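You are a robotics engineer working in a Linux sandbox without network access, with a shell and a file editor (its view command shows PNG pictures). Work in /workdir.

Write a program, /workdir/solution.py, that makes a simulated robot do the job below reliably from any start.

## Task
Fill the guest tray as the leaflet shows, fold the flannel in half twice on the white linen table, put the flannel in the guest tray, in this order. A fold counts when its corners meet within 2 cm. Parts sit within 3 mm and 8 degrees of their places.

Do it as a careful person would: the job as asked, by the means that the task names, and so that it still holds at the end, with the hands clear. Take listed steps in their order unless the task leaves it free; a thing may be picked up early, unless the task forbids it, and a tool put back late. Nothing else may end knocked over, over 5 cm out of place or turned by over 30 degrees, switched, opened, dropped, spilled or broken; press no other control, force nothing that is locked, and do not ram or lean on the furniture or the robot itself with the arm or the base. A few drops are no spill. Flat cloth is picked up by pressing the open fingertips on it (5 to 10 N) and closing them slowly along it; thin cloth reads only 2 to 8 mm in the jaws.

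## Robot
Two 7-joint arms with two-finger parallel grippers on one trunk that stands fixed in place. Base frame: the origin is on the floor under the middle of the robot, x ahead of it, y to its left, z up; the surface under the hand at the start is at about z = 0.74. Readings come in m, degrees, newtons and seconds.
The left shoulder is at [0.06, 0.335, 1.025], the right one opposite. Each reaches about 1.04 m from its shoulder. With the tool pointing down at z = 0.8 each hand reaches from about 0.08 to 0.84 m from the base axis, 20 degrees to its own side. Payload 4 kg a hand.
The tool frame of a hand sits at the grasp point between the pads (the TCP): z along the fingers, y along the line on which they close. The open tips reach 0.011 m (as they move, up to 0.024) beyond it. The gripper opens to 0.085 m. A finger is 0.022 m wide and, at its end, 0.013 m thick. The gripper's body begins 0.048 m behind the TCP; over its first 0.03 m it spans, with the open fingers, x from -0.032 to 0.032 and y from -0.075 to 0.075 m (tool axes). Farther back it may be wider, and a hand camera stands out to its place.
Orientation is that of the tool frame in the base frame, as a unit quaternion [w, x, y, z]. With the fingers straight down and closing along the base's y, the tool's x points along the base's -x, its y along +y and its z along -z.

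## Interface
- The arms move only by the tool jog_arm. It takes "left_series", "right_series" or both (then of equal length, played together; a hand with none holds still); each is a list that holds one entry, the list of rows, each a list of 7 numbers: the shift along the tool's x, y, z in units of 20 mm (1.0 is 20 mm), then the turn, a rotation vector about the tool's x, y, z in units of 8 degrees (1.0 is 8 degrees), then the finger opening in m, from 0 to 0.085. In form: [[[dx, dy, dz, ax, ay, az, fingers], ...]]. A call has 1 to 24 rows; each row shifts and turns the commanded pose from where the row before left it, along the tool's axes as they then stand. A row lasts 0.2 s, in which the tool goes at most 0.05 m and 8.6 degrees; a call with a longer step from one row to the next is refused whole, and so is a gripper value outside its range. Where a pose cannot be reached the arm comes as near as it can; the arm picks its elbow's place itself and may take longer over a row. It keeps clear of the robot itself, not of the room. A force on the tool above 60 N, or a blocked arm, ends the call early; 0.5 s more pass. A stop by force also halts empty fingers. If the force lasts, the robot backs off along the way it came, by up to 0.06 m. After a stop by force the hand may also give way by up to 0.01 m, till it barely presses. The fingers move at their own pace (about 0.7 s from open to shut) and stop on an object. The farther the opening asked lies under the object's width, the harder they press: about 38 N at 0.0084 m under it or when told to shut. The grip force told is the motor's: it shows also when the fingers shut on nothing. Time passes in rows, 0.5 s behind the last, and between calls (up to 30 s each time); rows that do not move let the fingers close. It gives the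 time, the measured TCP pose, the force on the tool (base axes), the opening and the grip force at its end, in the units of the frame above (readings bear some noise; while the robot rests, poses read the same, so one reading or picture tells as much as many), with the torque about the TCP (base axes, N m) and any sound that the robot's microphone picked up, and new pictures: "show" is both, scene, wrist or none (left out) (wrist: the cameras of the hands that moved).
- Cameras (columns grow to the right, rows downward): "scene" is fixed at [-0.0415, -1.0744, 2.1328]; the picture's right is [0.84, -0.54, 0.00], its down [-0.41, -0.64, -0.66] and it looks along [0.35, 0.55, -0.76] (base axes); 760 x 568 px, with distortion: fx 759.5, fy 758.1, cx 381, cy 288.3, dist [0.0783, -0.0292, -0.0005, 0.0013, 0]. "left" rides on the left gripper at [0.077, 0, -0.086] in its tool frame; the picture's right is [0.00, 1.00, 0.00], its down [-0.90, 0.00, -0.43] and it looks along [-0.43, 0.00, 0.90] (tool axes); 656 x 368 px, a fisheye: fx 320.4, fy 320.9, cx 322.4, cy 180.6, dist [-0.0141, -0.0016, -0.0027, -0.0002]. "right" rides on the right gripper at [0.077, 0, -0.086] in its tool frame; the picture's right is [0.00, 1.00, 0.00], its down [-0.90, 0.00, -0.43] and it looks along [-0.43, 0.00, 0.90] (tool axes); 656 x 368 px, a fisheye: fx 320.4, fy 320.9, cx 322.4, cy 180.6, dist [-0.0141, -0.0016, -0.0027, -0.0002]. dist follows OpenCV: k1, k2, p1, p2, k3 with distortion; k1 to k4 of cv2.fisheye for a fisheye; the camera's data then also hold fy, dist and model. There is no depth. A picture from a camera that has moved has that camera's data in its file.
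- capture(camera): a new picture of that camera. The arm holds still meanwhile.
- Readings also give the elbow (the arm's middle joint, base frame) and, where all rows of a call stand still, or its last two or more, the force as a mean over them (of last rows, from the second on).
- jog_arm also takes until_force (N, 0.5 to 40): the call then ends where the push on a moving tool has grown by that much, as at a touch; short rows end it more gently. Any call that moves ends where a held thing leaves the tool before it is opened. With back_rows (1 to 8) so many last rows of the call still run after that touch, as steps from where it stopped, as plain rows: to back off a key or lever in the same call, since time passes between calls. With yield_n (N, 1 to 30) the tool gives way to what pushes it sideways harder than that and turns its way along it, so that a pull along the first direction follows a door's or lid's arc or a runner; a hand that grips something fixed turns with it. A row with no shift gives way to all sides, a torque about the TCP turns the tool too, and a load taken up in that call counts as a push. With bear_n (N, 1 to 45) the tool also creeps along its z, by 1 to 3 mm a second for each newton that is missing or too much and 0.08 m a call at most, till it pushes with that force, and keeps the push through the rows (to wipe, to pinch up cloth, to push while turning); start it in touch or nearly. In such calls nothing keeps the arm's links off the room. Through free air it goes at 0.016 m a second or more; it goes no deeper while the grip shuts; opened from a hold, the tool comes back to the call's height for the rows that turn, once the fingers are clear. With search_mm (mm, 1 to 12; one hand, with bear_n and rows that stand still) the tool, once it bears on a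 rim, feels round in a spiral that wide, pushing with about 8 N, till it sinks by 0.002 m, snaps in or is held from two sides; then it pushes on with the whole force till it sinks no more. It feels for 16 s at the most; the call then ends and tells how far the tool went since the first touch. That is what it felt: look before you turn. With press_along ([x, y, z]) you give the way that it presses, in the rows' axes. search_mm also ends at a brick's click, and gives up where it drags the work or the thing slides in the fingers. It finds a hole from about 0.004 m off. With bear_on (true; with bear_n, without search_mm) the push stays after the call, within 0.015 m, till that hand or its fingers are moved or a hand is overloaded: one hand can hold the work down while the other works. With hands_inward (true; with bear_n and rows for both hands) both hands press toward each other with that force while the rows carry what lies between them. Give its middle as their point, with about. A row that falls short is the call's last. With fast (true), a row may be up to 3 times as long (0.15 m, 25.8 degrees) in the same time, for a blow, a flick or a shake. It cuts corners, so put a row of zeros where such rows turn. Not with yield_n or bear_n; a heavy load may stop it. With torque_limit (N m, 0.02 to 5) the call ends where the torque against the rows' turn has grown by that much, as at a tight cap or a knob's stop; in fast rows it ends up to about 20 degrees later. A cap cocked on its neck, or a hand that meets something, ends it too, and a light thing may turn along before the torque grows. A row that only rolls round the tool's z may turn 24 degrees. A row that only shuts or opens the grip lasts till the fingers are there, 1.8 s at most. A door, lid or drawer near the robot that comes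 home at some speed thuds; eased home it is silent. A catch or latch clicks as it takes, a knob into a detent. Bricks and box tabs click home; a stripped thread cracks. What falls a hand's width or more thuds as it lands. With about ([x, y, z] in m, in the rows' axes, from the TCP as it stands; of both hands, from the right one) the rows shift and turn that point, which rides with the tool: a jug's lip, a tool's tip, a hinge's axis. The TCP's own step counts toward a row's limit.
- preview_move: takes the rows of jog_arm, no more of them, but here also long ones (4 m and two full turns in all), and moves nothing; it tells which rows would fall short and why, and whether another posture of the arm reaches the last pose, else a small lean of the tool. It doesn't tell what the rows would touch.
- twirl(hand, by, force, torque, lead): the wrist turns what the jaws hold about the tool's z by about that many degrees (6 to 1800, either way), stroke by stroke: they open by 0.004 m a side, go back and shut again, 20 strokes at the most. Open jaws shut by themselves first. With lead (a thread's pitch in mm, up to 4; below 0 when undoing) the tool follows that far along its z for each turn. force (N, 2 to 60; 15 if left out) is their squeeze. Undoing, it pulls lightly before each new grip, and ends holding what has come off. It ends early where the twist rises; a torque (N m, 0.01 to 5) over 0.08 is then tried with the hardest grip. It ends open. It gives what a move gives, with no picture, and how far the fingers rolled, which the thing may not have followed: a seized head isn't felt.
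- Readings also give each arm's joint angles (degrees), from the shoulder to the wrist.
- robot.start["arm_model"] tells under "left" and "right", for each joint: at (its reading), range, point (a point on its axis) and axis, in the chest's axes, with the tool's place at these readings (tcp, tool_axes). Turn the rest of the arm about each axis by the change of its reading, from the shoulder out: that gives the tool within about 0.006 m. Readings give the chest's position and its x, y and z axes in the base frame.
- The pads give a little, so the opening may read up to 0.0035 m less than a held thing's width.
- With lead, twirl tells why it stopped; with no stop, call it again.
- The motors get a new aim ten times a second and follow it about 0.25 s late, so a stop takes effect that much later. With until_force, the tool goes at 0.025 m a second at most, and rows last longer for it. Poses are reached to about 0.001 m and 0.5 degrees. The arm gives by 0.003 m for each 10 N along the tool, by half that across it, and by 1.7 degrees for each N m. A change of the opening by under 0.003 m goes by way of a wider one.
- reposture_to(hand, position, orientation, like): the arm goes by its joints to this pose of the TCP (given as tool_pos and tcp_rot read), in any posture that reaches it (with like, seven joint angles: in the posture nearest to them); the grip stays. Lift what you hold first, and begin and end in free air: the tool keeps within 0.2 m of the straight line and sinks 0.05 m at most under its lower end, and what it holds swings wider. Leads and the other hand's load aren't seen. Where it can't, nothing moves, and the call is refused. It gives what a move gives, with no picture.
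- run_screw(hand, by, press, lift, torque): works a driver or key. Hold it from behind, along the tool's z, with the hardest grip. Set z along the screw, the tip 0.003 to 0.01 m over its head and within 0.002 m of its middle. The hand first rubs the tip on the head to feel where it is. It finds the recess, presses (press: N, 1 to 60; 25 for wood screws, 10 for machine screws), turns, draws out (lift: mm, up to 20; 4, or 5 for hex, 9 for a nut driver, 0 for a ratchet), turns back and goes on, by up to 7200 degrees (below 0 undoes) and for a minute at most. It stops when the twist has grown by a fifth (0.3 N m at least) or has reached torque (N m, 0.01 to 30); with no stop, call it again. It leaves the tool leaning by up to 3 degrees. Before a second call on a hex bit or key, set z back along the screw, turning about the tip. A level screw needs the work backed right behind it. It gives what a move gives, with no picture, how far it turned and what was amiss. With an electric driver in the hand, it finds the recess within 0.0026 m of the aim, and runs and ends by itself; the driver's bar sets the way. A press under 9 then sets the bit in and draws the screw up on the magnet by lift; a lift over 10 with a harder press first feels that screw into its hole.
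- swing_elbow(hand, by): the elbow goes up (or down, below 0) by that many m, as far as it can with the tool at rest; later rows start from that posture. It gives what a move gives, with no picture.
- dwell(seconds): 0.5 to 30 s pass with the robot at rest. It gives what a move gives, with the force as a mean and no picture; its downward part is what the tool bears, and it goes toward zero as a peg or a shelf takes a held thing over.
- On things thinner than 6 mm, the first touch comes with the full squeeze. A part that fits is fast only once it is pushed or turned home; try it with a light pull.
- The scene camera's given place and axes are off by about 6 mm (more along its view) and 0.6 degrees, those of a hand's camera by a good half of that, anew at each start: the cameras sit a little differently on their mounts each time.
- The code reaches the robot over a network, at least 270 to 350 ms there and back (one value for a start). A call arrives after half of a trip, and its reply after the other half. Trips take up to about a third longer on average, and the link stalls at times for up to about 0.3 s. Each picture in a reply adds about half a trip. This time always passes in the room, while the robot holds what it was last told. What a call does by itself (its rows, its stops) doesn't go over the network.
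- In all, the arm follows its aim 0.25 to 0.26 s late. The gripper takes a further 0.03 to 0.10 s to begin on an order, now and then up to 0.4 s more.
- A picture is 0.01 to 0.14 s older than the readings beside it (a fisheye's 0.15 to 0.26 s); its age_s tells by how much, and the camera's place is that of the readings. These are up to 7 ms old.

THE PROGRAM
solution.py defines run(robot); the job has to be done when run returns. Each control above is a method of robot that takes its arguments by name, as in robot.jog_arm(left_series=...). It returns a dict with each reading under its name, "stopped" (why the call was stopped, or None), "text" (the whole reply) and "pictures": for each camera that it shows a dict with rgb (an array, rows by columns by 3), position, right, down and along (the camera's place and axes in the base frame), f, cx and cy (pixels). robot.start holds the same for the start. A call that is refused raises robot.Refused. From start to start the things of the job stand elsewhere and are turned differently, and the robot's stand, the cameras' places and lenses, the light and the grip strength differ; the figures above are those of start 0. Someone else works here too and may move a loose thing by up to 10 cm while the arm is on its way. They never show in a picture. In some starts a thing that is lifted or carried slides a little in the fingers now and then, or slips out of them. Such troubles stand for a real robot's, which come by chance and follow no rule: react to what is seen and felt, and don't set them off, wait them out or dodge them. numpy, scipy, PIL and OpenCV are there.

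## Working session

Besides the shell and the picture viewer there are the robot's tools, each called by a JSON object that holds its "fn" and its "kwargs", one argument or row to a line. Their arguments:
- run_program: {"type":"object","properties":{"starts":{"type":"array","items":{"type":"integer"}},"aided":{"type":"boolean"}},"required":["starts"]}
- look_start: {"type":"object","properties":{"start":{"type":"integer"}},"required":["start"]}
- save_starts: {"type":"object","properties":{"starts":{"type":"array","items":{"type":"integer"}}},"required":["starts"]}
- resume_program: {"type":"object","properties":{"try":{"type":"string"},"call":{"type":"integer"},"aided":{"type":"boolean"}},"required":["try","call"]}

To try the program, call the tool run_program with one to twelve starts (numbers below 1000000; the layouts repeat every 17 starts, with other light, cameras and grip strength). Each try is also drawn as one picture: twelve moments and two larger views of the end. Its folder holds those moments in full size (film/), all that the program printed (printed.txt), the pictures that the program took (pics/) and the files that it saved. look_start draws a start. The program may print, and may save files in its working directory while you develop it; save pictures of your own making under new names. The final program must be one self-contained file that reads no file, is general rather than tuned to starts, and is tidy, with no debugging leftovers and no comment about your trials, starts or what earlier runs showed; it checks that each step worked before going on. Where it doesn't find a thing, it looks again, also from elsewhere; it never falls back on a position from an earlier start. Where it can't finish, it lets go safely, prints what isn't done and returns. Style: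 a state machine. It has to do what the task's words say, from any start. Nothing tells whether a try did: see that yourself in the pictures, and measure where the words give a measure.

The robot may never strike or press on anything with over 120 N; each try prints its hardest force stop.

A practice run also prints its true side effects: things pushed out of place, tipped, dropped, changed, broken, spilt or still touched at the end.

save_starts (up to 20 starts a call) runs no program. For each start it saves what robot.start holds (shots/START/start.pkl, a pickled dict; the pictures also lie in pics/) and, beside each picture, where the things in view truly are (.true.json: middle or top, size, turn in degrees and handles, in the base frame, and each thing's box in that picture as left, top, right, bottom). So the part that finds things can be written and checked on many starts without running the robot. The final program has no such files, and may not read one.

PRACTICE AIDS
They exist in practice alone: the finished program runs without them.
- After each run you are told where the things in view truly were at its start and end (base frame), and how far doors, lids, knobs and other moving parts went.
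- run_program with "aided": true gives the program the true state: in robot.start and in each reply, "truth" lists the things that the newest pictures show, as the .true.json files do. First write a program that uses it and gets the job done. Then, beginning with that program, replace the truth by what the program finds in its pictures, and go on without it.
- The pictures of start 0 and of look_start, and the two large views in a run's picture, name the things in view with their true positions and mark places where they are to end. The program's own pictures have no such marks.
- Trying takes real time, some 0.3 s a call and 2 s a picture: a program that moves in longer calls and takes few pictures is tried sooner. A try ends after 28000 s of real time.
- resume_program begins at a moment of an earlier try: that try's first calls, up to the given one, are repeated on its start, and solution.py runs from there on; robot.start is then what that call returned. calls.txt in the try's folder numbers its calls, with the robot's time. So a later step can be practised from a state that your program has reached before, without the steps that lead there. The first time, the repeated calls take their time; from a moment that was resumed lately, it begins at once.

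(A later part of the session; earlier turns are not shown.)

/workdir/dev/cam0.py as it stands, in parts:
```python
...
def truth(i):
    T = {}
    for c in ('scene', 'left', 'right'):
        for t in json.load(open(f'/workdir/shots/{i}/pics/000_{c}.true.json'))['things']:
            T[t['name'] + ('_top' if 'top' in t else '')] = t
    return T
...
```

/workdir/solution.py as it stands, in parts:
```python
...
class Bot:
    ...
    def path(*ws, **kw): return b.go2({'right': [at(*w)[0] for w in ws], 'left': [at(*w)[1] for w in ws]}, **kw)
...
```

View /workdir/tmp/a.png

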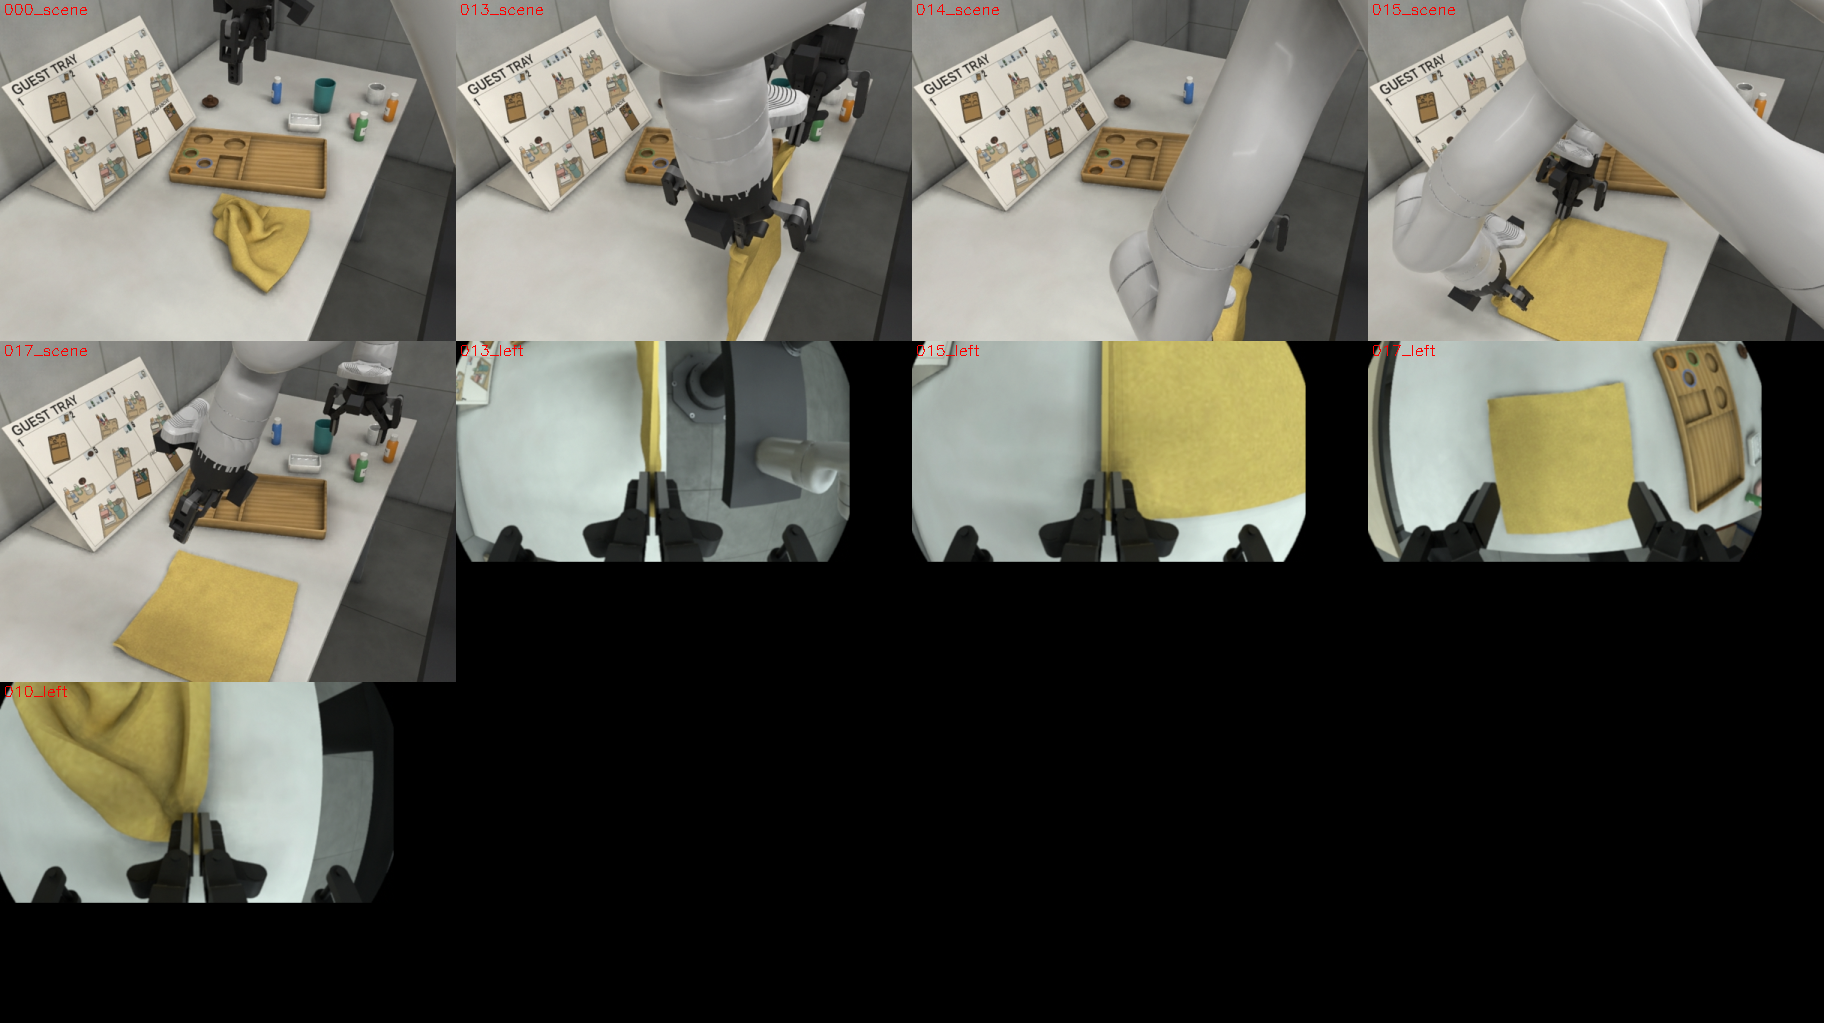

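```bash
cd /workdir && ls && cat dev/lib0.py && cat dev/cam0.py && cat dev/show.py dev/crop.py && ls runs
```

```text
dev
pics
runs
shots
solution.py
start0
tmp
import time, pickle
import numpy as np, cv2
from scipy.spatial.transform import Rotation as Rot

def quat_to_R(q):
    return Rot.from_quat([q[1], q[2], q[3], q[0]]).as_matrix()
def R_to_quat(R):
    x, y, z, w = Rot.from_matrix(R).as_quat()
    return [float(w), float(x), float(y), float(z)]
DOWN = np.diag([-1., 1., -1.])
def rz(a): return Rot.from_euler('z', a, degrees=True).as_matrix()
def ry(a): return Rot.from_euler('y', a, degrees=True).as_matrix()
def rx(a): return Rot.from_euler('x', a, degrees=True).as_matrix()
def down(yaw=0., pitch=0.):
    "pitch>0 points the fingers forward (away from the camera side)"
    return rz(yaw) @ ry(-pitch) @ DOWN

class Bot:
    def __init__(s, robot):
        s.r = robot; s.last = robot.start; s.grip = {h: min(.085, robot.start[h + '_finger_gap']) for h in ('left', 'right')}
        s.log = []
    def pose(s, h):
        return np.array(s.last[h + '_tool_pos']), quat_to_R(s.last[h + '_tcp_rot'])
    def rows(s, p, R, way, g, step=.04, turn=8.):
        out = []
        for w in way:
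            p1, R1 = np.array(w[0], float), w[1]
            g = w[2] if len(w) > 2 else g
            rv = Rot.from_matrix(R.T @ R1).as_rotvec()
            n = max(1, int(np.ceil(max(np.linalg.norm(p1 - p) / step, np.degrees(np.linalg.norm(rv)) / turn) - 1e-9)))
            d = (p1 - p) / n
            for i in range(n):
                out.append([*(R.T @ d / .02), *(np.degrees(rv) / n / 8), g])
                R = R @ Rot.from_rotvec(rv / n).as_matrix()
            p = p1
        return [[float(v) for v in r] for r in out], g
    def go(s, h, way, step=.04, turn=8., show='none', **kw):
        p, R = s.pose(h)
        rows, s.grip[h] = s.rows(p, R, way, s.grip[h], step, turn)
        for i in range(0, len(rows), 24):
            last = i + 24 >= len(rows)
            s.last = s.r.jog_arm(**{h + '_series': [rows[i:i + 24]]}, **({'show': show} if last and show != 'none' else {}), **kw)
            if s.last['stopped']: print('stopped', s.last['stopped']); break
        p, R = s.pose(h)
        print('t %.1f %s at %s err %s rot %.1f F %s gap %.4f q %s' % (s.last['t'], h, p.round(4), ((p - way[-1][0]) * 1000).round(1), np.degrees(Rot.from_matrix(R.T @ way[-1][1]).magnitude()), s.last[h + '_contact_force'], s.last[h + '_finger_gap'], s.last[h + '_joint angles']))
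        return s.last

def tool(close_dir, tilt=0.):
    """x axis (camera side) toward azimuth close_dir-90...; see yaw: azimuth of the tool's x"""
def T(xaz, tilt=0., taz=None):
    "tool pointing down, its x (camera side) toward azimuth xaz; fingers then leaned by tilt toward azimuth taz"
    R = rz(xaz - 180) @ DOWN
    taz = xaz if taz is None else taz
    ax = np.array([np.sin(np.radians(taz)), -np.cos(np.radians(taz)), 0])
    return Rot.from_rotvec(ax * np.radians(tilt)).as_matrix() @ R

def go2(s, ways, step=.04, turn=8., show='none', **kw):
    hs = list(ways); st = {h: s.pose(h) for h in hs}; rows = {h: [] for h in hs}
    for k in range(len(ways[hs[0]])):
        n = 1
        for h in hs:
            p, R = st[h]; w = ways[h][k]
            n = max(n, int(np.ceil(max(np.linalg.norm(np.array(w[0]) - p) / step, np.degrees(Rot.from_matrix(R.T @ w[1]).magnitude()) / turn) - 1e-9)))
        for h in hs:
            p, R = st[h]; w = ways[h][k]
            if len(w) > 2: s.grip[h] = w[2]
            rv = Rot.from_matrix(R.T @ w[1]).as_rotvec(); d = (np.array(w[0]) - p) / n
            for i in range(n):
                rows[h].append([float(v) for v in [*(R.T @ d / .02), *(np.degrees(rv) / n / 8), s.grip[h]]])
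                R = R @ Rot.from_rotvec(rv / n).as_matrix()
            st[h] = (np.array(w[0], float), R)
    N = len(rows[hs[0]])
    for i in range(0, N, 24):
        last = i + 24 >= N
        s.last = s.r.jog_arm(**{h + '_series': [rows[h][i:i + 24]] for h in hs}, **({'show': show} if last and show != 'none' else {}), **kw)
        if s.last['stopped']: print('stopped', s.last['stopped']); break
    for h in hs: s.say(h, ways[h][-1])
    s.cloth()
    return s.last
def say(s, h, w=None):
    p, R = s.pose(h)
    e = '' if w is None else 'err %s rot %.1f' % (((p - w[0]) * 1000).round(1), np.degrees(Rot.from_matrix(R.T @ w[1]).magnitude()))
    print('t %.1f %s at %s %s F %s gap %.4f gf %.0f q %s' % (s.last['t'], h, p.round(4), e, s.last[h + '_contact_force'], s.last[h + '_finger_gap'], s.last[h + '_gripper_force'], np.round(s.last[h + '_joint angles']).astype(int)))
def things(r):
    t = r.get('truth') or []
    if isinstance(t, dict): t = t['things']
    return {x['name'] + ('_top' if 'top' in x else ''): x for x in t}
def cloth(s, r=None):
    f = things(r or s.last).get('flannel')
    if f: print('    cloth', f['corners'], f['top_z']); s.C = np.array(f['corners'])
def raw(s, rows, **kw):
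    s.last = s.r.jog_arm(**{h + '_series': [[[float(v) for v in x] for x in r]] for h, r in rows.items()}, **kw)
    for h, r in rows.items(): s.grip[h] = r[-1][6]; s.say(h)
    if s.last['stopped']: print('stopped', s.last['stopped'])
    s.cloth()
    return s.last
Bot.go2 = go2; Bot.say = say; Bot.cloth = cloth; Bot.raw = raw

def az(v): return np.degrees(np.arctan2(v[1], v[0]))
def uv(a): return np.array([np.cos(np.radians(a)), np.sin(np.radians(a)), 0.])
UP = np.array([0, 0, 1.])
TIP = .024
def tcp(tip, R): return np.array(tip) - TIP * R[:, 2]
def pinch(s, h, tip, R, opening=.04, f=7, show='none', n=10):
    tip = np.array([tip[0], tip[1], .74])
    s.go2({h: [(tcp(tip + UP * .06, R), R, opening), (tcp(tip + UP * .018, R), R)]})
    s.go2({h: [(tcp(tip - UP * .01, R), R)]}, until_force=3, step=.01)
    pa = [float(v) for v in R.T @ -UP]
    s.raw({h: [[0] * 6 + [opening]] * 2 + [[0] * 6 + [g] for g in np.linspace(opening, 0, n + 1)[1:]] + [[0] * 7] * 2}, bear_n=f, press_along=pa, show=show)
    p, R1 = s.pose(h)
    s.go2({h: [(p + UP * .012, R)]})
Bot.pinch = pinch

def pinch2(s, W, opening=.04, f=7, show='none', n=10, follow=1.):
    "W: hand -> (edge point under the tip's low corner, inward azimuth, R, bite)"
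    tips = {}
    for h, (e, a, R, bite) in W.items():
        low = np.array([e[0], e[1], .74]) + uv(a) * (bite - opening / 2)
        tips[h] = low + R[:, 0] * .011 * (1 if R[2, 0] > .05 else 0)
    s.go2({h: [(tcp(tips[h] + UP * .06, W[h][2]), W[h][2], opening), (tcp(tips[h] + UP * .012, W[h][2]), W[h][2])] for h in W})
    for h, (e, a, R, bite) in W.items():
        s.go2({h: [(tcp(tips[h] - UP * .01, R), R)]}, until_force=2.5, step=.01)
        pa = [float(v) for v in R.T @ -UP]
        d = R.T @ uv(a) * follow * opening / 2 / n / .02
        s.raw({h: [[0] * 6 + [opening]] * 2 + [[*d, 0, 0, 0, g] for g in np.linspace(opening, 0, n + 1)[1:]] + [[0] * 7] * 3}, bear_n=f, press_along=pa, show=show)
Bot.pinch2 = pinch2
import numpy as np, cv2, json, pickle
def project(c, P):
    P = np.asarray(P, float)
    Rm = np.array([c['right'], c['down'], c['along']], float)
    q = (P - np.asarray(c['position'])) @ Rm.T
    k = c['dist']
    if c['model'] == 'fisheye':
        r = np.hypot(q[..., 0], q[..., 1]) + 1e-12
        th = np.arctan2(r, q[..., 2]); t2 = th * th
        s = th * (1 + t2 * (k[0] + t2 * (k[1] + t2 * (k[2] + t2 * k[3])))) / r
        x, y = q[..., 0] * s, q[..., 1] * s
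        bad = th > 1.3
    else:
        x, y = q[..., 0] / q[..., 2], q[..., 1] / q[..., 2]
        r2 = x * x + y * y
        bad = (q[..., 2] < 0) | (r2 > 1.5)
        s = 1 + r2 * (k[0] + r2 * (k[1] + r2 * k[4]))
        x, y = x * s + 2 * k[2] * x * y + k[3] * (r2 + 2 * x * x), y * s + k[2] * (r2 + 2 * y * y) + 2 * k[3] * x * y
    uv = np.stack([c['f'] * x + c['cx'], c['fy'] * y + c['cy']], -1)
    uv[bad] = -1e3
    return uv
def ortho(c, centre, z, w, h, res=.001, yaw=-90):
    "picture x = direction yaw; picture up = yaw+90"
    a = np.radians(yaw); ex = np.array([np.cos(a), np.sin(a)]); ey = np.array([-np.sin(a), np.cos(a)])
    u = (np.arange(int(w / res)) + .5) * res - w / 2; v = h / 2 - (np.arange(int(h / res)) + .5) * res
    U, V = np.meshgrid(u, v)
    P = np.asarray(centre[:2]) + U[..., None] * ex + V[..., None] * ey
    uv = project(c, np.dstack([P, np.full(U.shape, z)])).astype(np.float32)
    f = lambda p: (int(round(((np.array(p[:2]) - centre[:2]) @ ex + w / 2) / res)), int(round((h / 2 - (np.array(p[:2]) - centre[:2]) @ ey) / res)))
    return cv2.remap(c['rgb'], uv[..., 0], uv[..., 1], cv2.INTER_CUBIC), f
def load(f):
    c = json.load(open(f[:-4] + '.json')); c['rgb'] = cv2.imread(f)[..., ::-1].copy(); return c
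def truth(i):
    T = {}
    for c in ('scene', 'left', 'right'):
        for t in json.load(open(f'/workdir/shots/{i}/pics/000_{c}.true.json'))['things']:
            T[t['name'] + ('_top' if 'top' in t else '')] = t
    return T
def start(i): return pickle.load(open(f'/workdir/shots/{i}/start.pkl', 'rb'))
def save(n, im): cv2.imwrite('/workdir/tmp/' + n + '.png', np.ascontiguousarray(im[..., ::-1]))
def grid(ims, n):
    ims = list(ims) + [np.zeros_like(ims[0])] * (-len(ims) % n)
    return np.vstack([np.hstack(ims[i:i + n]) for i in range(0, len(ims), n)])
import sys,glob,cv2,numpy as np
# show.py run out ncols scale pattern...
d=sorted(glob.glob('/workdir/runs/%s*'%sys.argv[1]))[-1]
n=int(sys.argv[3]); sc=float(sys.argv[4]); fs=[]
for p in sys.argv[5:]: fs+=sorted(glob.glob(d+'/'+(p if '/' in p else 'pics/'+p)+'.png')+glob.glob(d+'/'+(p if '/' in p else 'pics/'+p)+'.jpg'))
ims=[cv2.imread(f) for f in fs]
H=max(i.shape[0] for i in ims);W=max(i.shape[1] for i in ims)
out=[]
for f,i in zip(fs,ims):
    o=np.zeros((H,W,3),np.uint8); o[:i.shape[0],:i.shape[1]]=np.clip(i*min(2.5,210/max(1,np.percentile(i,95))),0,255)
    o=cv2.resize(o,None,fx=sc,fy=sc,interpolation=cv2.INTER_AREA if sc<1 else cv2.INTER_CUBIC)
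    cv2.putText(o,f.split('/')[-1][:-4],(3,14),0,.5,(0,0,255),1); out.append(o)
out+=[np.zeros_like(out[0])]*(-len(out)%n)
cv2.imwrite('/workdir/tmp/%s.png'%sys.argv[2],np.vstack([np.hstack(out[i:i+n]) for i in range(0,len(out),n)]))
print(len(fs),'pictures')
import sys,glob; sys.path.insert(0,'/workdir/dev')
from cam0 import *
# crop.py run out x y halfsize ncols px patterns : crops round a table point
d=sorted(glob.glob('/workdir/runs/%s*'%sys.argv[1]))[-1]
x,y,r=map(float,sys.argv[3:6]); n=int(sys.argv[6]); px=int(sys.argv[7]); ims=[]
for p in sys.argv[8:]:
  for f in sorted(glob.glob(d+'/pics/'+p+'.png')):
    c=load(f); q=project(c,[[x+a*r,y+b*r,.76] for a,b in((0,0),(1,0),(0,1),(-1,0),(0,-1))])
    s=min(400,np.linalg.norm(q[1:]-q[0],axis=1).max())
    M=np.array([[2*s/px,0,q[0,0]-s],[0,2*s/px,q[0,1]-s]])
    im=cv2.warpAffine(c['rgb'],M,(px,px),flags=cv2.INTER_CUBIC|cv2.WARP_INVERSE_MAP)
    im=np.clip(im*min(2.5,215/max(1,np.percentile(im,95))),0,255).astype(np.uint8)
    cv2.putText(im,f.split('/')[-1][:-4],(3,14),0,.5,(255,0,0),1); ims.append(im)
save(sys.argv[2],grid(ims,n))
002_start8
003_start0
004_start14
005_start14
006_start14
007_start14
008_start14
009_start14
010_start14
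011_start14
012_start14
013_start8
```

```bash
cd /workdir && diff <(cat dev/lib0.py) solution.py; cat shots/0/pics/*scene.true.json | head -150; ls shots/0/pics
```

```text
126a127,148
> 
> def run(robot):
>     b = Bot(robot); b.cloth(robot.start)
>     C, A = b.C[0], b.C[1]
>     RR, RL = T(90, 20), T(-90, 20)
>     b.go2({'left': [([.45, .2, 1.0], T(225, 10)), ([.42, .22, .9], RL, .04)], 'right': [([.35, -.5, 1.0], T(270)), ([.4, -.3, 1.0], T(0))]})
>     b.go2({'right': [([.42, -.08, .9], RR, .04)]})
>     b.pinch2({'right': (A[:2] + [-.004, .012], 0, RR, .022), 'left': (C[:2] - [.004, .004], 0, RL, .024)}, show='wrist')
>     yc = .21
>     def at(x, z, w, pitch=0, g=None, dy=0):
>         rr, rl = ry(-pitch) @ RR, ry(-pitch) @ RL
>         e = () if g is None else (g,)
>         return (tcp([x, yc - w + dy, .744 + z], rr), rr) + e, (tcp([x, yc + w + dy, .744 + z], rl), rl) + e
>     def path(*ws, **kw): return b.go2({'right': [at(*w)[0] for w in ws], 'left': [at(*w)[1] for w in ws]}, **kw)
>     w = (C[1] - A[1]) / 2 - .018
>     path((.43, .08, w, 0, None, -.11), (.42, .2, w, 0, None, -.05), (.36, .29, w), step=.025)
>     path((.36, .29, .14), step=.004, until_force=2, show='both')
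>     w = (b.pose('left')[0][1] - b.pose('right')[0][1]) / 2 - .024 * np.sin(np.radians(20)); print('w', w)
>     path((.30, .28, w), (.295, .06, w), (.35, .03, w), step=.03, show='scene')
>     path((.5, .02, w, 5), (.625, .012, w, 10), step=.025, show='both')
>     path((.635, .012, w, 10, .04), (.65, .014, w, 10, .07), (.66, .018, w, 10, .085), (.655, .07, w, 10, .085), step=.01)
>     b.go2({'left': [([.54, yc, .98], T(0, 20), .085)], 'right': [([.4, -.2, .95], T(90), .085)]}, show='both')
{"time_s": 0.0, "things": [{"name": "guest tray", "centre": [0.603, -0.04, 0.754], "size": [0.2, 0.36, 0.028], "yaw": -71.0, "tilt": 0, "foot_top_z": [0.74, 0.768], "box": [329, 229, 453, 350]}, {"name": "guest soap dish", "centre": [0.428, -0.256, 0.753], "size": [0.086, 0.056, 0.026], "yaw": -95.0, "tilt": 0, "foot_top_z": [0.74, 0.766], "box": [342, 355, 380, 398]}, {"name": "guest soap", "centre": [0.385, -0.364, 0.751], "size": [0.056, 0.036, 0.022], "yaw": -47.0, "tilt": 0, "foot_top_z": [0.74, 0.762], "box": [356, 412, 385, 434]}, {"name": "rinsing tumbler", "centre": [0.707, -0.283, 0.783], "size": [0.057, 0.056, 0.085], "yaw": -47.0, "tilt": 0, "foot_top_z": [0.74, 0.825], "box": [459, 301, 487, 342]}, {"name": "cotton pad jar", "centre": [0.825, -0.258, 0.763], "size": [0.048, 0.048, 0.046], "yaw": 97.0, "tilt": 0, "foot_top_z": [0.74, 0.786], "box": [494, 286, 517, 314]}, {"name": "jar lid", "centre": [0.529, -0.511, 0.755], "size": [0.05, 0.05, 0.03], "yaw": -13.0, "tilt": 0, "foot_top_z": [0.74, 0.77], "box": [456, 431, 481, 455]}, {"name": "small shampoo bottle", "centre": [0.563, -0.401, 0.78], "size": [0.028, 0.028, 0.08], "yaw": -155.0, "tilt": 0, "foot_top_z": [0.74, 0.82], "box": [443, 375, 459, 405]}, {"name": "small conditioner bottle", "centre": [0.699, -0.464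, 0.78], "size": [0.028, 0.028, 0.08], "yaw": 71.0, "tilt": 0, "foot_top_z": [0.74, 0.82], "box": [512, 368, 529, 398]}, {"name": "small lotion bottle", "centre": [0.456, -0.4, 0.78], "size": [0.028, 0.028, 0.08], "yaw": 4.0, "tilt": 0, "foot_top_z": [0.74, 0.82], "box": [401, 398, 416, 428]}, {"name": "flannel", "centre": [0.632, 0.219, 0.758], "corners": [[0.527, 0.318, 0.76], [0.559, 0.087, 0.743], [0.753, 0.196, 0.749], [0.641, 0.295, 0.769]], "top_z": 0.796, "box": [280, 188, 347, 260]}, {"name": "white linen table", "top": [0.685, 0.05, 0.74], "size": [1.38, 0.7], "yaw": 90.0}, {"name": "guest tray", "top": [0.527, -0.065, 0.746], "size": [0.188, 0.186], "yaw": -71.0}, {"name": "guest tray leaflet", "centre": [0.929, 0.05, 0.873], "size": [0.42, 0.193, 0.265], "yaw": -90.0, "tilt": 0, "foot_top_z": [0.74, 1.005], "box": [402, 81, 549, 279]}]}000_left.json
000_left.png
000_left.true.json
000_right.json
000_right.png
000_right.true.json
000_scene.json
000_scene.png
000_scene.true.json
```

View /workdir/start0/pics/000_scene.png

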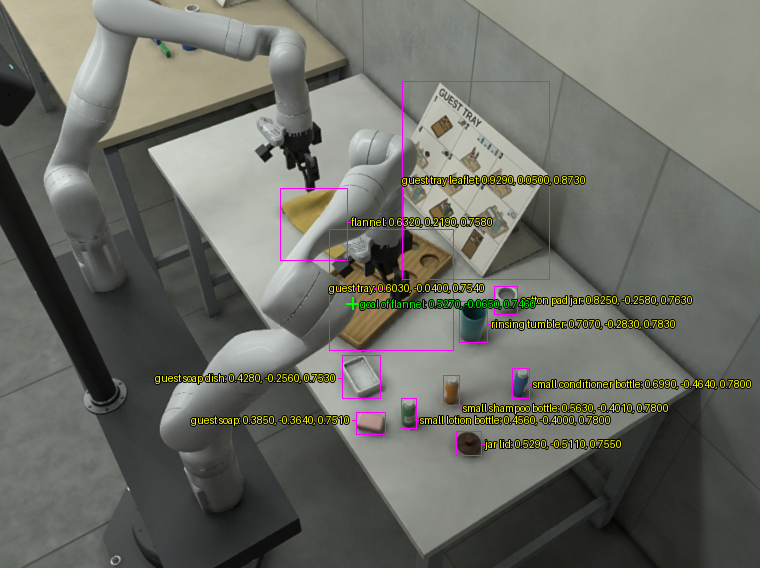

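View /workdir/start0/pics/000_left.png

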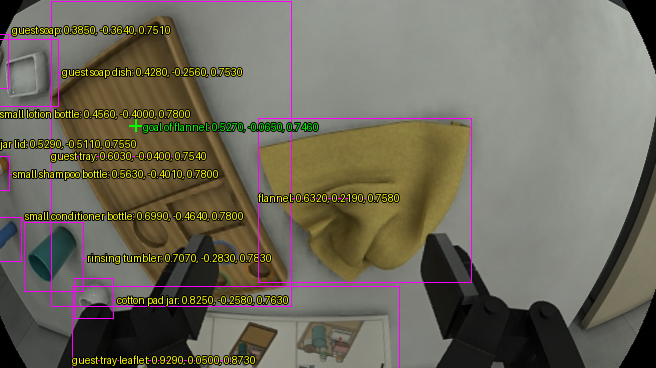

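View /workdir/start0/pics/000_right.png

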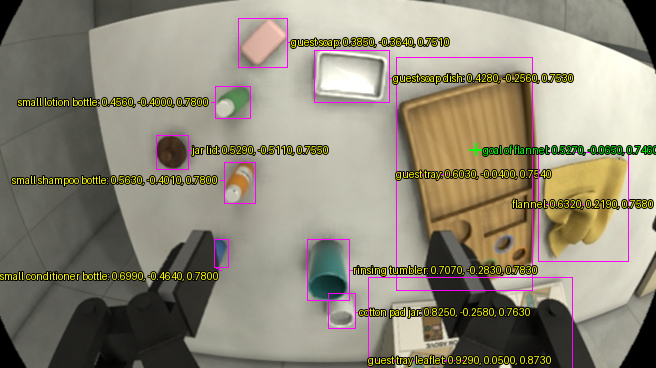

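```bash
cd /workdir && cat runs/013_start8/printed.txt | tail -40; ls runs/013_start8 runs/013_start8/pics; cat runs/013_start8/calls.txt | cut -c1-200
```

```text
    cloth [[0.413, 0.196, 0.758], [0.419, -0.034, 0.743], [0.613, 0.008, 0.747], [0.494, 0.177, 0.743]] 0.8
t 5.6 left at [0.4201 0.219  0.8996] err [ 0.1 -1.  -0.4] rot 0.3 F [0.1, 0.3, 0.3] gap 0.0399 gf 0 q [ -5  21  -7 116 -25  45 107]
t 5.6 right at [ 0.3998 -0.2992  1.0002] err [-0.2  0.8  0.2] rot 0.5 F [0.2, -0.3, -0.7] gap 0.0851 gf 0 q [ -9   8 -16 107   3  65  -8]
    cloth [[0.413, 0.196, 0.758], [0.419, -0.034, 0.743], [0.613, 0.008, 0.747], [0.494, 0.177, 0.743]] 0.8
t 8.8 right at [ 0.4213 -0.0804  0.9002] err [ 1.3 -0.4  0.2] rot 0.6 F [-0.2, -0.4, -0.3] gap 0.0406 gf 0 q [ -9  30 -43 110   4  37  59]
    cloth [[0.413, 0.196, 0.758], [0.419, -0.034, 0.743], [0.613, 0.008, 0.747], [0.494, 0.177, 0.743]] 0.8
t 10.9 right at [ 0.4169 -0.0203  0.7788] err [-0.1 -0.4  0.5] rot 0.2 F [0.2, -0.2, 0.3] gap 0.0406 gf 0 q [  9  44 -30 113  11  17  50]
t 10.9 left at [0.4113 0.1915 0.7776] err [-1.7  1.6 -0.7] rot 0.4 F [0.0, -0.4, 0.6] gap 0.0399 gf 0 q [ -4  37 -13 124 -34  21 116]
    cloth [[0.42, 0.206, 0.743], [0.419, -0.034, 0.743], [0.613, 0.008, 0.747], [0.494, 0.177, 0.743]] 0.801
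stopped stopped in row 3 (right hand): the force on the tool changed by as much as was asked; the commanded pose now lies on the row's line, as far along as the tool got
t 12.6 right at [ 0.4164 -0.0203  0.7677] err [-0.6 -0.4 11.4] rot 0.3 F [-0.3, 0.2, 2.1] gap 0.0406 gf 0 q [ 10  45 -29 113  12  15  50]
    cloth [[0.42, 0.206, 0.743], [0.42, -0.034, 0.743], [0.613, 0.008, 0.747], [0.494, 0.177, 0.743]] 0.801
t 16.5 right at [ 0.4359 -0.0195  0.7688]  F [-1.9, 0.3, 7.2] gap 0.0028 gf 39 q [  8  47 -30 109  12  19  51]
    cloth [[0.415, 0.201, 0.743], [0.435, -0.038, 0.744], [0.613, 0.008, 0.747], [0.494, 0.179, 0.743]] 0.8
stopped stopped in row 3 (left hand): the force on the tool changed by as much as was asked; the commanded pose now lies on the row's line, as far along as the tool got
t 18.3 left at [0.4129 0.1899 0.7694] err [-0.1  0.  13.1] rot 0.4 F [-0.5, -0.6, 3.4] gap 0.0399 gf 0 q [ -4  38 -14 124 -34  19 117]
    cloth [[0.417, 0.2, 0.742], [0.435, -0.038, 0.745], [0.613, 0.008, 0.747], [0.494, 0.179, 0.743]] 0.801
t 22.2 left at [0.4316 0.1908 0.7703]  F [-1.0, -1.0, 5.9] gap 0.0033 gf 13 q [ -4  39 -12 120 -33  22 116]
    cloth [[0.43, 0.207, 0.746], [0.435, -0.038, 0.745], [0.613, 0.008, 0.747], [0.494, 0.181, 0.743]] 0.8
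t 26.4 right at [0.3585 0.1045 1.0566] err [-1.5 -0.3  0. ] rot 0.4 F [0.3, 0.1, -0.5] gap 0.0028 gf 39 q [ 22  24 -38  84   4  60  33]
t 26.4 left at [0.3604 0.3159 1.0543] err [ 0.4  0.7 -2.3] rot 0.2 F [0.5, -0.1, 0.7] gap 0.0027 gf 12 q [-18   2  -1 106 -20  78 112]
    cloth [[0.345, 0.334, 1.028], [0.358, 0.086, 1.032], [0.375, 0.082, 0.79], [0.385, 0.34, 0.78]] 1.039
stopped stopped in row 3 (left hand): the force on the tool changed by as much as was asked; the commanded pose now lies on the row's line, as far along as the tool got
t 27.8 right at [0.3588 0.1009 1.0566] err [-1.2 39.1  0. ] rot 0.3 F [0.2, 1.3, -0.6] gap 0.0028 gf 39 q [ 22  23 -38  84   4  60  33]
t 27.8 left at [0.3605 0.3178 1.0538] err [  0.5 -40.4  -2.8] rot 0.3 F [0.5, -1.9, 0.5] gap 0.0027 gf 12 q [-18   2  -1 106 -20  78 113]
    cloth [[0.345, 0.336, 1.028], [0.358, 0.082, 1.032], [0.373, 0.08, 0.824], [0.369, 0.333, 0.778]] 1.038
w 0.10024151656018397
t 32.0 right at [0.3495 0.103  0.7961] err [-0.5  1.5 -0.5] rot 0.4 F [-1.0, 2.0, 0.9] gap 0.0028 gf 39 q [ 30  43 -28 107  16  19  28]
t 32.0 left at [0.3499 0.3195 0.7968] err [-0.1  1.   0.2] rot 0.2 F [0.6, -2.2, -0.9] gap 0.0027 gf 12 q [-21  30  -4 132 -37  29 142]
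    cloth [[0.309, 0.339, 0.597], [0.315, 0.075, 0.546], [0.349, 0.085, 0.771], [0.35, 0.337, 0.776]] 0.781
t 35.3 right at [0.6218 0.101  0.7778] err [ 0.7 -0.5 -0.4] rot 0.4 F [-0.5, 2.3, 1.3] gap 0.0028 gf 39 q [ 19  61 -29  68  21  37  47]
t 35.3 left at [0.6216 0.3181 0.7794] err [ 0.5 -0.4  1.2] rot 0.2 F [0.9, -2.9, 0.6] gap 0.0027 gf 12 q [-10  48   0  91 -35  40 129]
    cloth [[0.375, 0.325, 0.743], [0.408, 0.061, 0.743], [0.639, 0.095, 0.743], [0.625, 0.335, 0.759]] 0.764
t 38.9 right at [0.6495 0.1006 0.8377] err [-1.6 -0.9  1.5] rot 0.5 F [0.2, 0.7, 0.3] gap 0.0854 gf 0 q [ 18  59 -31  60  20  46  49]
t 38.9 left at [0.6517 0.3195 0.8366] err [0.6 1.  0.4] rot 0.6 F [-0.5, 0.8, 0.2] gap 0.0849 gf 0 q [ -9  46   2  83 -31  49 122]
    cloth [[0.377, 0.325, 0.743], [0.411, 0.061, 0.743], [0.672, 0.094, 0.746], [0.642, 0.345, 0.756]] 0.756
t 42.2 left at [0.5385 0.2102 0.981 ] err [-1.5  0.2  1. ] rot 0.4 F [0.9, 0.4, -0.1] gap 0.0849 gf 0 q [ 65  26  67 105 -31  46  13]
t 42.2 right at [ 0.4025 -0.1995  0.9496] err [ 2.5  0.5 -0.4] rot 0.4 F [0.3, 0.1, 0.2] gap 0.0854 gf 0 q [ -8  18 -35 108  12  57  57]
    cloth [[0.377, 0.325, 0.743], [0.411, 0.061, 0.743], [0.672, 0.094, 0.746], [0.642, 0.345, 0.756]] 0.756
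runs/013_start8:
calls.txt
film
film.png
pics
printed.txt
solution.py

runs/013_start8/pics:
000_left.json
000_left.png
000_right.json
000_right.png
000_scene.json
000_scene.png
007_right.json
007_right.png
010_left.json
010_left.png
013_left.json
013_left.png
013_right.json
013_right.png
013_scene.json
013_scene.png
014_scene.json
014_scene.png
015_left.json
015_left.png
015_right.json
015_right.png
015_scene.json
015_scene.png
017_left.json
017_left.png
017_right.json
017_right.png
017_scene.json
017_scene.png
1 5.6 s jog_arm
2 8.8 s jog_arm
3 10.9 s jog_arm
4 12.6 s jog_arm
5 16.5 s jog_arm
6 18.3 s jog_arm
7 22.2 s jog_arm
8 26.4 s jog_arm
9 27.8 s jog_arm
10 32.0 s jog_arm
11 35.3 s jog_arm
12 38.9 s jog_arm
13 42.2 s jog_arm
```

```bash
cd /workdir && diff dev/lib0.py runs/012_start14/solution.py; tail -30 runs/012_start14/printed.txt | cut -c1-220; tail -8 runs/009_start14/calls.txt; cat shots/14/pics/000_scene.json; python3 -c "
import sys; sys.path.insert(0,'dev')
from cam0 import *
for k,v in truth(14).items(): print(k,{a:b for a,b in v.items() if a not in('name','box')})"
```

```text
126a127,142
> 
> def run(robot):
>     b = Bot(robot)
>     R = T(0, 0)
>     A = np.array([.632, .183])
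>     b.go2({'left': [([.63, .18, .86], R, .04)]})
>     b.pinch2({'left': (A, 90, R, .040)}, opening=.034, f=10, show='wrist')
>     def at(u, z, pitch=0, g=None):
>         r = rx(-pitch) @ R
>         return (tcp([A[0], A[1] + u, .748 + z], r), r) + (() if g is None else (g,))
>     def path(*ws, **kw): return b.go2({'left': [at(*w) for w in ws]}, **kw)
>     path((.045, .03), (.08, .07, 10), (.13, .085, 20), step=.02, show='both')
>     path((.19, .07, 25), (.22, .04, 25), step=.02, show='both')
>     path((.228, .018, 25), step=.01, show='both')
>     path((.24, .022, 25, .04), (.255, .028, 25, .07), (.28, .03, 25, .085), (.30, .035, 25, .085), (.30, .08, 25, .085), step=.01, show='both')
>     b.go2({'left': [([.63, .38, .90], T(0, 20), .085)]}, show='both')
t 97.3 left at [0.6304 0.1812 0.8603] err [0.4 1.2 0.3] rot 0.3 F [1.0, 0.2, 0.4] gap 0.0397 gf 0 q [ 21  47  14  70 -11  64  -7]
    cloth [[0.54, 0.443, 0.746], [0.547, 0.175, 0.759], [0.679, 0.185, 0.745], [0.664, 0.441, 0.756]] 0.761
t 98.9 left at [0.6309 0.2063 0.7759] err [-1.1  0.3 -0.1] rot 0.4 F [-0.4, -0.1, 0.2] gap 0.0338 gf 0 q [ 18  53  12  75 -12  53  -4]
    cloth [[0.54, 0.443, 0.746], [0.547, 0.175, 0.759], [0.679, 0.185, 0.745], [0.664, 0.441, 0.756]] 0.761
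stopped stopped in row 2 (left hand): the force on the tool changed by as much as was asked; the commanded pose now lies on the row's line, as far along as the tool got
t 100.4 left at [0.6324 0.2059 0.7712] err [ 0.4 -0.1 17.2] rot 0.4 F [-0.8, -0.2, 2.2] gap 0.0338 gf 0 q [ 18  54  12  75 -12  53  -4]
    cloth [[0.54, 0.443, 0.746], [0.548, 0.174, 0.758], [0.679, 0.185, 0.744], [0.664, 0.441, 0.755]] 0.761
t 104.2 left at [0.6343 0.2197 0.7701]  F [0.1, -2.9, 10.6] gap 0.0045 gf 20 q [ 17  53  12  76 -12  52  -2]
    cloth [[0.54, 0.439, 0.746], [0.554, 0.173, 0.743], [0.681, 0.186, 0.744], [0.664, 0.44, 0.755]] 0.763
t 107.6 left at [0.6308 0.3227 0.8487] err [-1.2  1.5 -6.9] rot 0.4 F [0.3, -0.2, 0.0] gap 0.0045 gf 20 q [-10  48   1  74 -22  64  21]
    cloth [[0.54, 0.44, 0.745], [0.635, 0.187, 0.753], [0.68, 0.185, 0.746], [0.664, 0.44, 0.755]] 0.839
t 110.2 left at [0.632  0.4143 0.8095] err [ 0.   1.2 -0.3] rot 0.2 F [0.9, 0.0, -1.3] gap 0.0045 gf 19 q [-21  56  -2  67 -24  68  32]
    cloth [[0.54, 0.44, 0.745], [0.612, 0.27, 0.756], [0.712, 0.238, 0.744], [0.664, 0.44, 0.755]] 0.804
t 111.9 left at [0.6304 0.4214 0.7876] err [-1.6  0.3 -0.2] rot 0.0 F [0.3, 0.6, -1.1] gap 0.0045 gf 20 q [-22  58  -2  68 -24  66  33]
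    cloth [[0.54, 0.44, 0.745], [0.662, 0.238, 0.752], [0.711, 0.238, 0.744], [0.666, 0.441, 0.752]] 0.784
t 116.1 left at [0.6324 0.4928 0.8505] err [ 0.4 -0.3  0.7] rot 0.1 F [-0.4, -0.7, 0.0] gap 0.0850 gf 0 q [-28  57  -1  56 -22  80  34]
    cloth [[0.54, 0.44, 0.745], [0.611, 0.269, 0.754], [0.711, 0.237, 0.744], [0.665, 0.441, 0.753]] 0.785
t 118.1 left at [0.6299 0.381  0.9009] err [-0.1  1.   0.9] rot 0.2 F [-0.4, 0.1, 0.6] gap 0.0850 gf 0 q [  6  32  19  97 -23  34  25]
    cloth [[0.54, 0.44, 0.745], [0.611, 0.269, 0.754], [0.711, 0.237, 0.744], [0.665, 0.441, 0.753]] 0.785
31 74.0 s jog_arm
32 75.8 s jog_arm
33 79.6 s jog_arm
34 82.6 s jog_arm
35 85.5 s jog_arm
36 87.6 s jog_arm
37 89.6 s jog_arm
38 94.6 s jog_arm
{"position": [0.2843, 0.7063, 1.4535], "right": [-0.936, -0.352, 0.0], "down": [-0.2277, 0.6055, -0.7626], "along": [0.2685, -0.7138, -0.6469], "f": 564.3, "cx": 381.0, "cy": 288.3, "fy": 563.3, "dist": [0.0783, -0.0292, -0.0005, 0.0013, 0], "model": "radial", "age_s": 0.027}guest tray {'centre': [0.588, -0.033, 0.754], 'size': [0.2, 0.36, 0.028], 'yaw': -90.0, 'tilt': 0, 'foot_top_z': [0.74, 0.768]}
guest soap dish {'centre': [0.39, -0.198, 0.753], 'size': [0.086, 0.056, 0.026], 'yaw': -8.0, 'tilt': 0, 'foot_top_z': [0.74, 0.766]}
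guest soap {'centre': [0.428, -0.448, 0.751], 'size': [0.056, 0.036, 0.022], 'yaw': -154.0, 'tilt': 0, 'foot_top_z': [0.74, 0.762]}
rinsing tumbler {'centre': [0.63, -0.338, 0.783], 'size': [0.057, 0.056, 0.085], 'yaw': -85.0, 'tilt': 0, 'foot_top_z': [0.74, 0.825]}
cotton pad jar {'centre': [0.748, -0.402, 0.763], 'size': [0.048, 0.048, 0.046], 'yaw': 24.0, 'tilt': 0, 'foot_top_z': [0.74, 0.786]}
jar lid {'centre': [0.48, -0.204, 0.755], 'size': [0.05, 0.05, 0.03], 'yaw': -6.0, 'tilt': 0, 'foot_top_z': [0.74, 0.77]}
small shampoo bottle {'centre': [0.627, -0.259, 0.78], 'size': [0.028, 0.028, 0.08], 'yaw': 81.0, 'tilt': 0, 'foot_top_z': [0.74, 0.82]}
small conditioner bottle {'centre': [0.528, -0.364, 0.78], 'size': [0.028, 0.028, 0.08], 'yaw': 97.0, 'tilt': 0, 'foot_top_z': [0.74, 0.82]}
small lotion bottle {'centre': [0.412, -0.337, 0.78], 'size': [0.028, 0.028, 0.08], 'yaw': -82.0, 'tilt': 0, 'foot_top_z': [0.74, 0.82]}
flannel {'centre': [0.63, 0.277, 0.755], 'corners': [[0.542, 0.413, 0.743], [0.566, 0.153, 0.743], [0.729, 0.196, 0.743], [0.605, 0.393, 0.745]], 'top_z': 0.795}
white linen table_top {'top': [0.685, 0.05, 0.74], 'size': [1.38, 0.7], 'yaw': 90.0}
guest tray_top {'top': [0.507, -0.034, 0.746], 'size': [0.188, 0.186], 'yaw': -90.0}
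```

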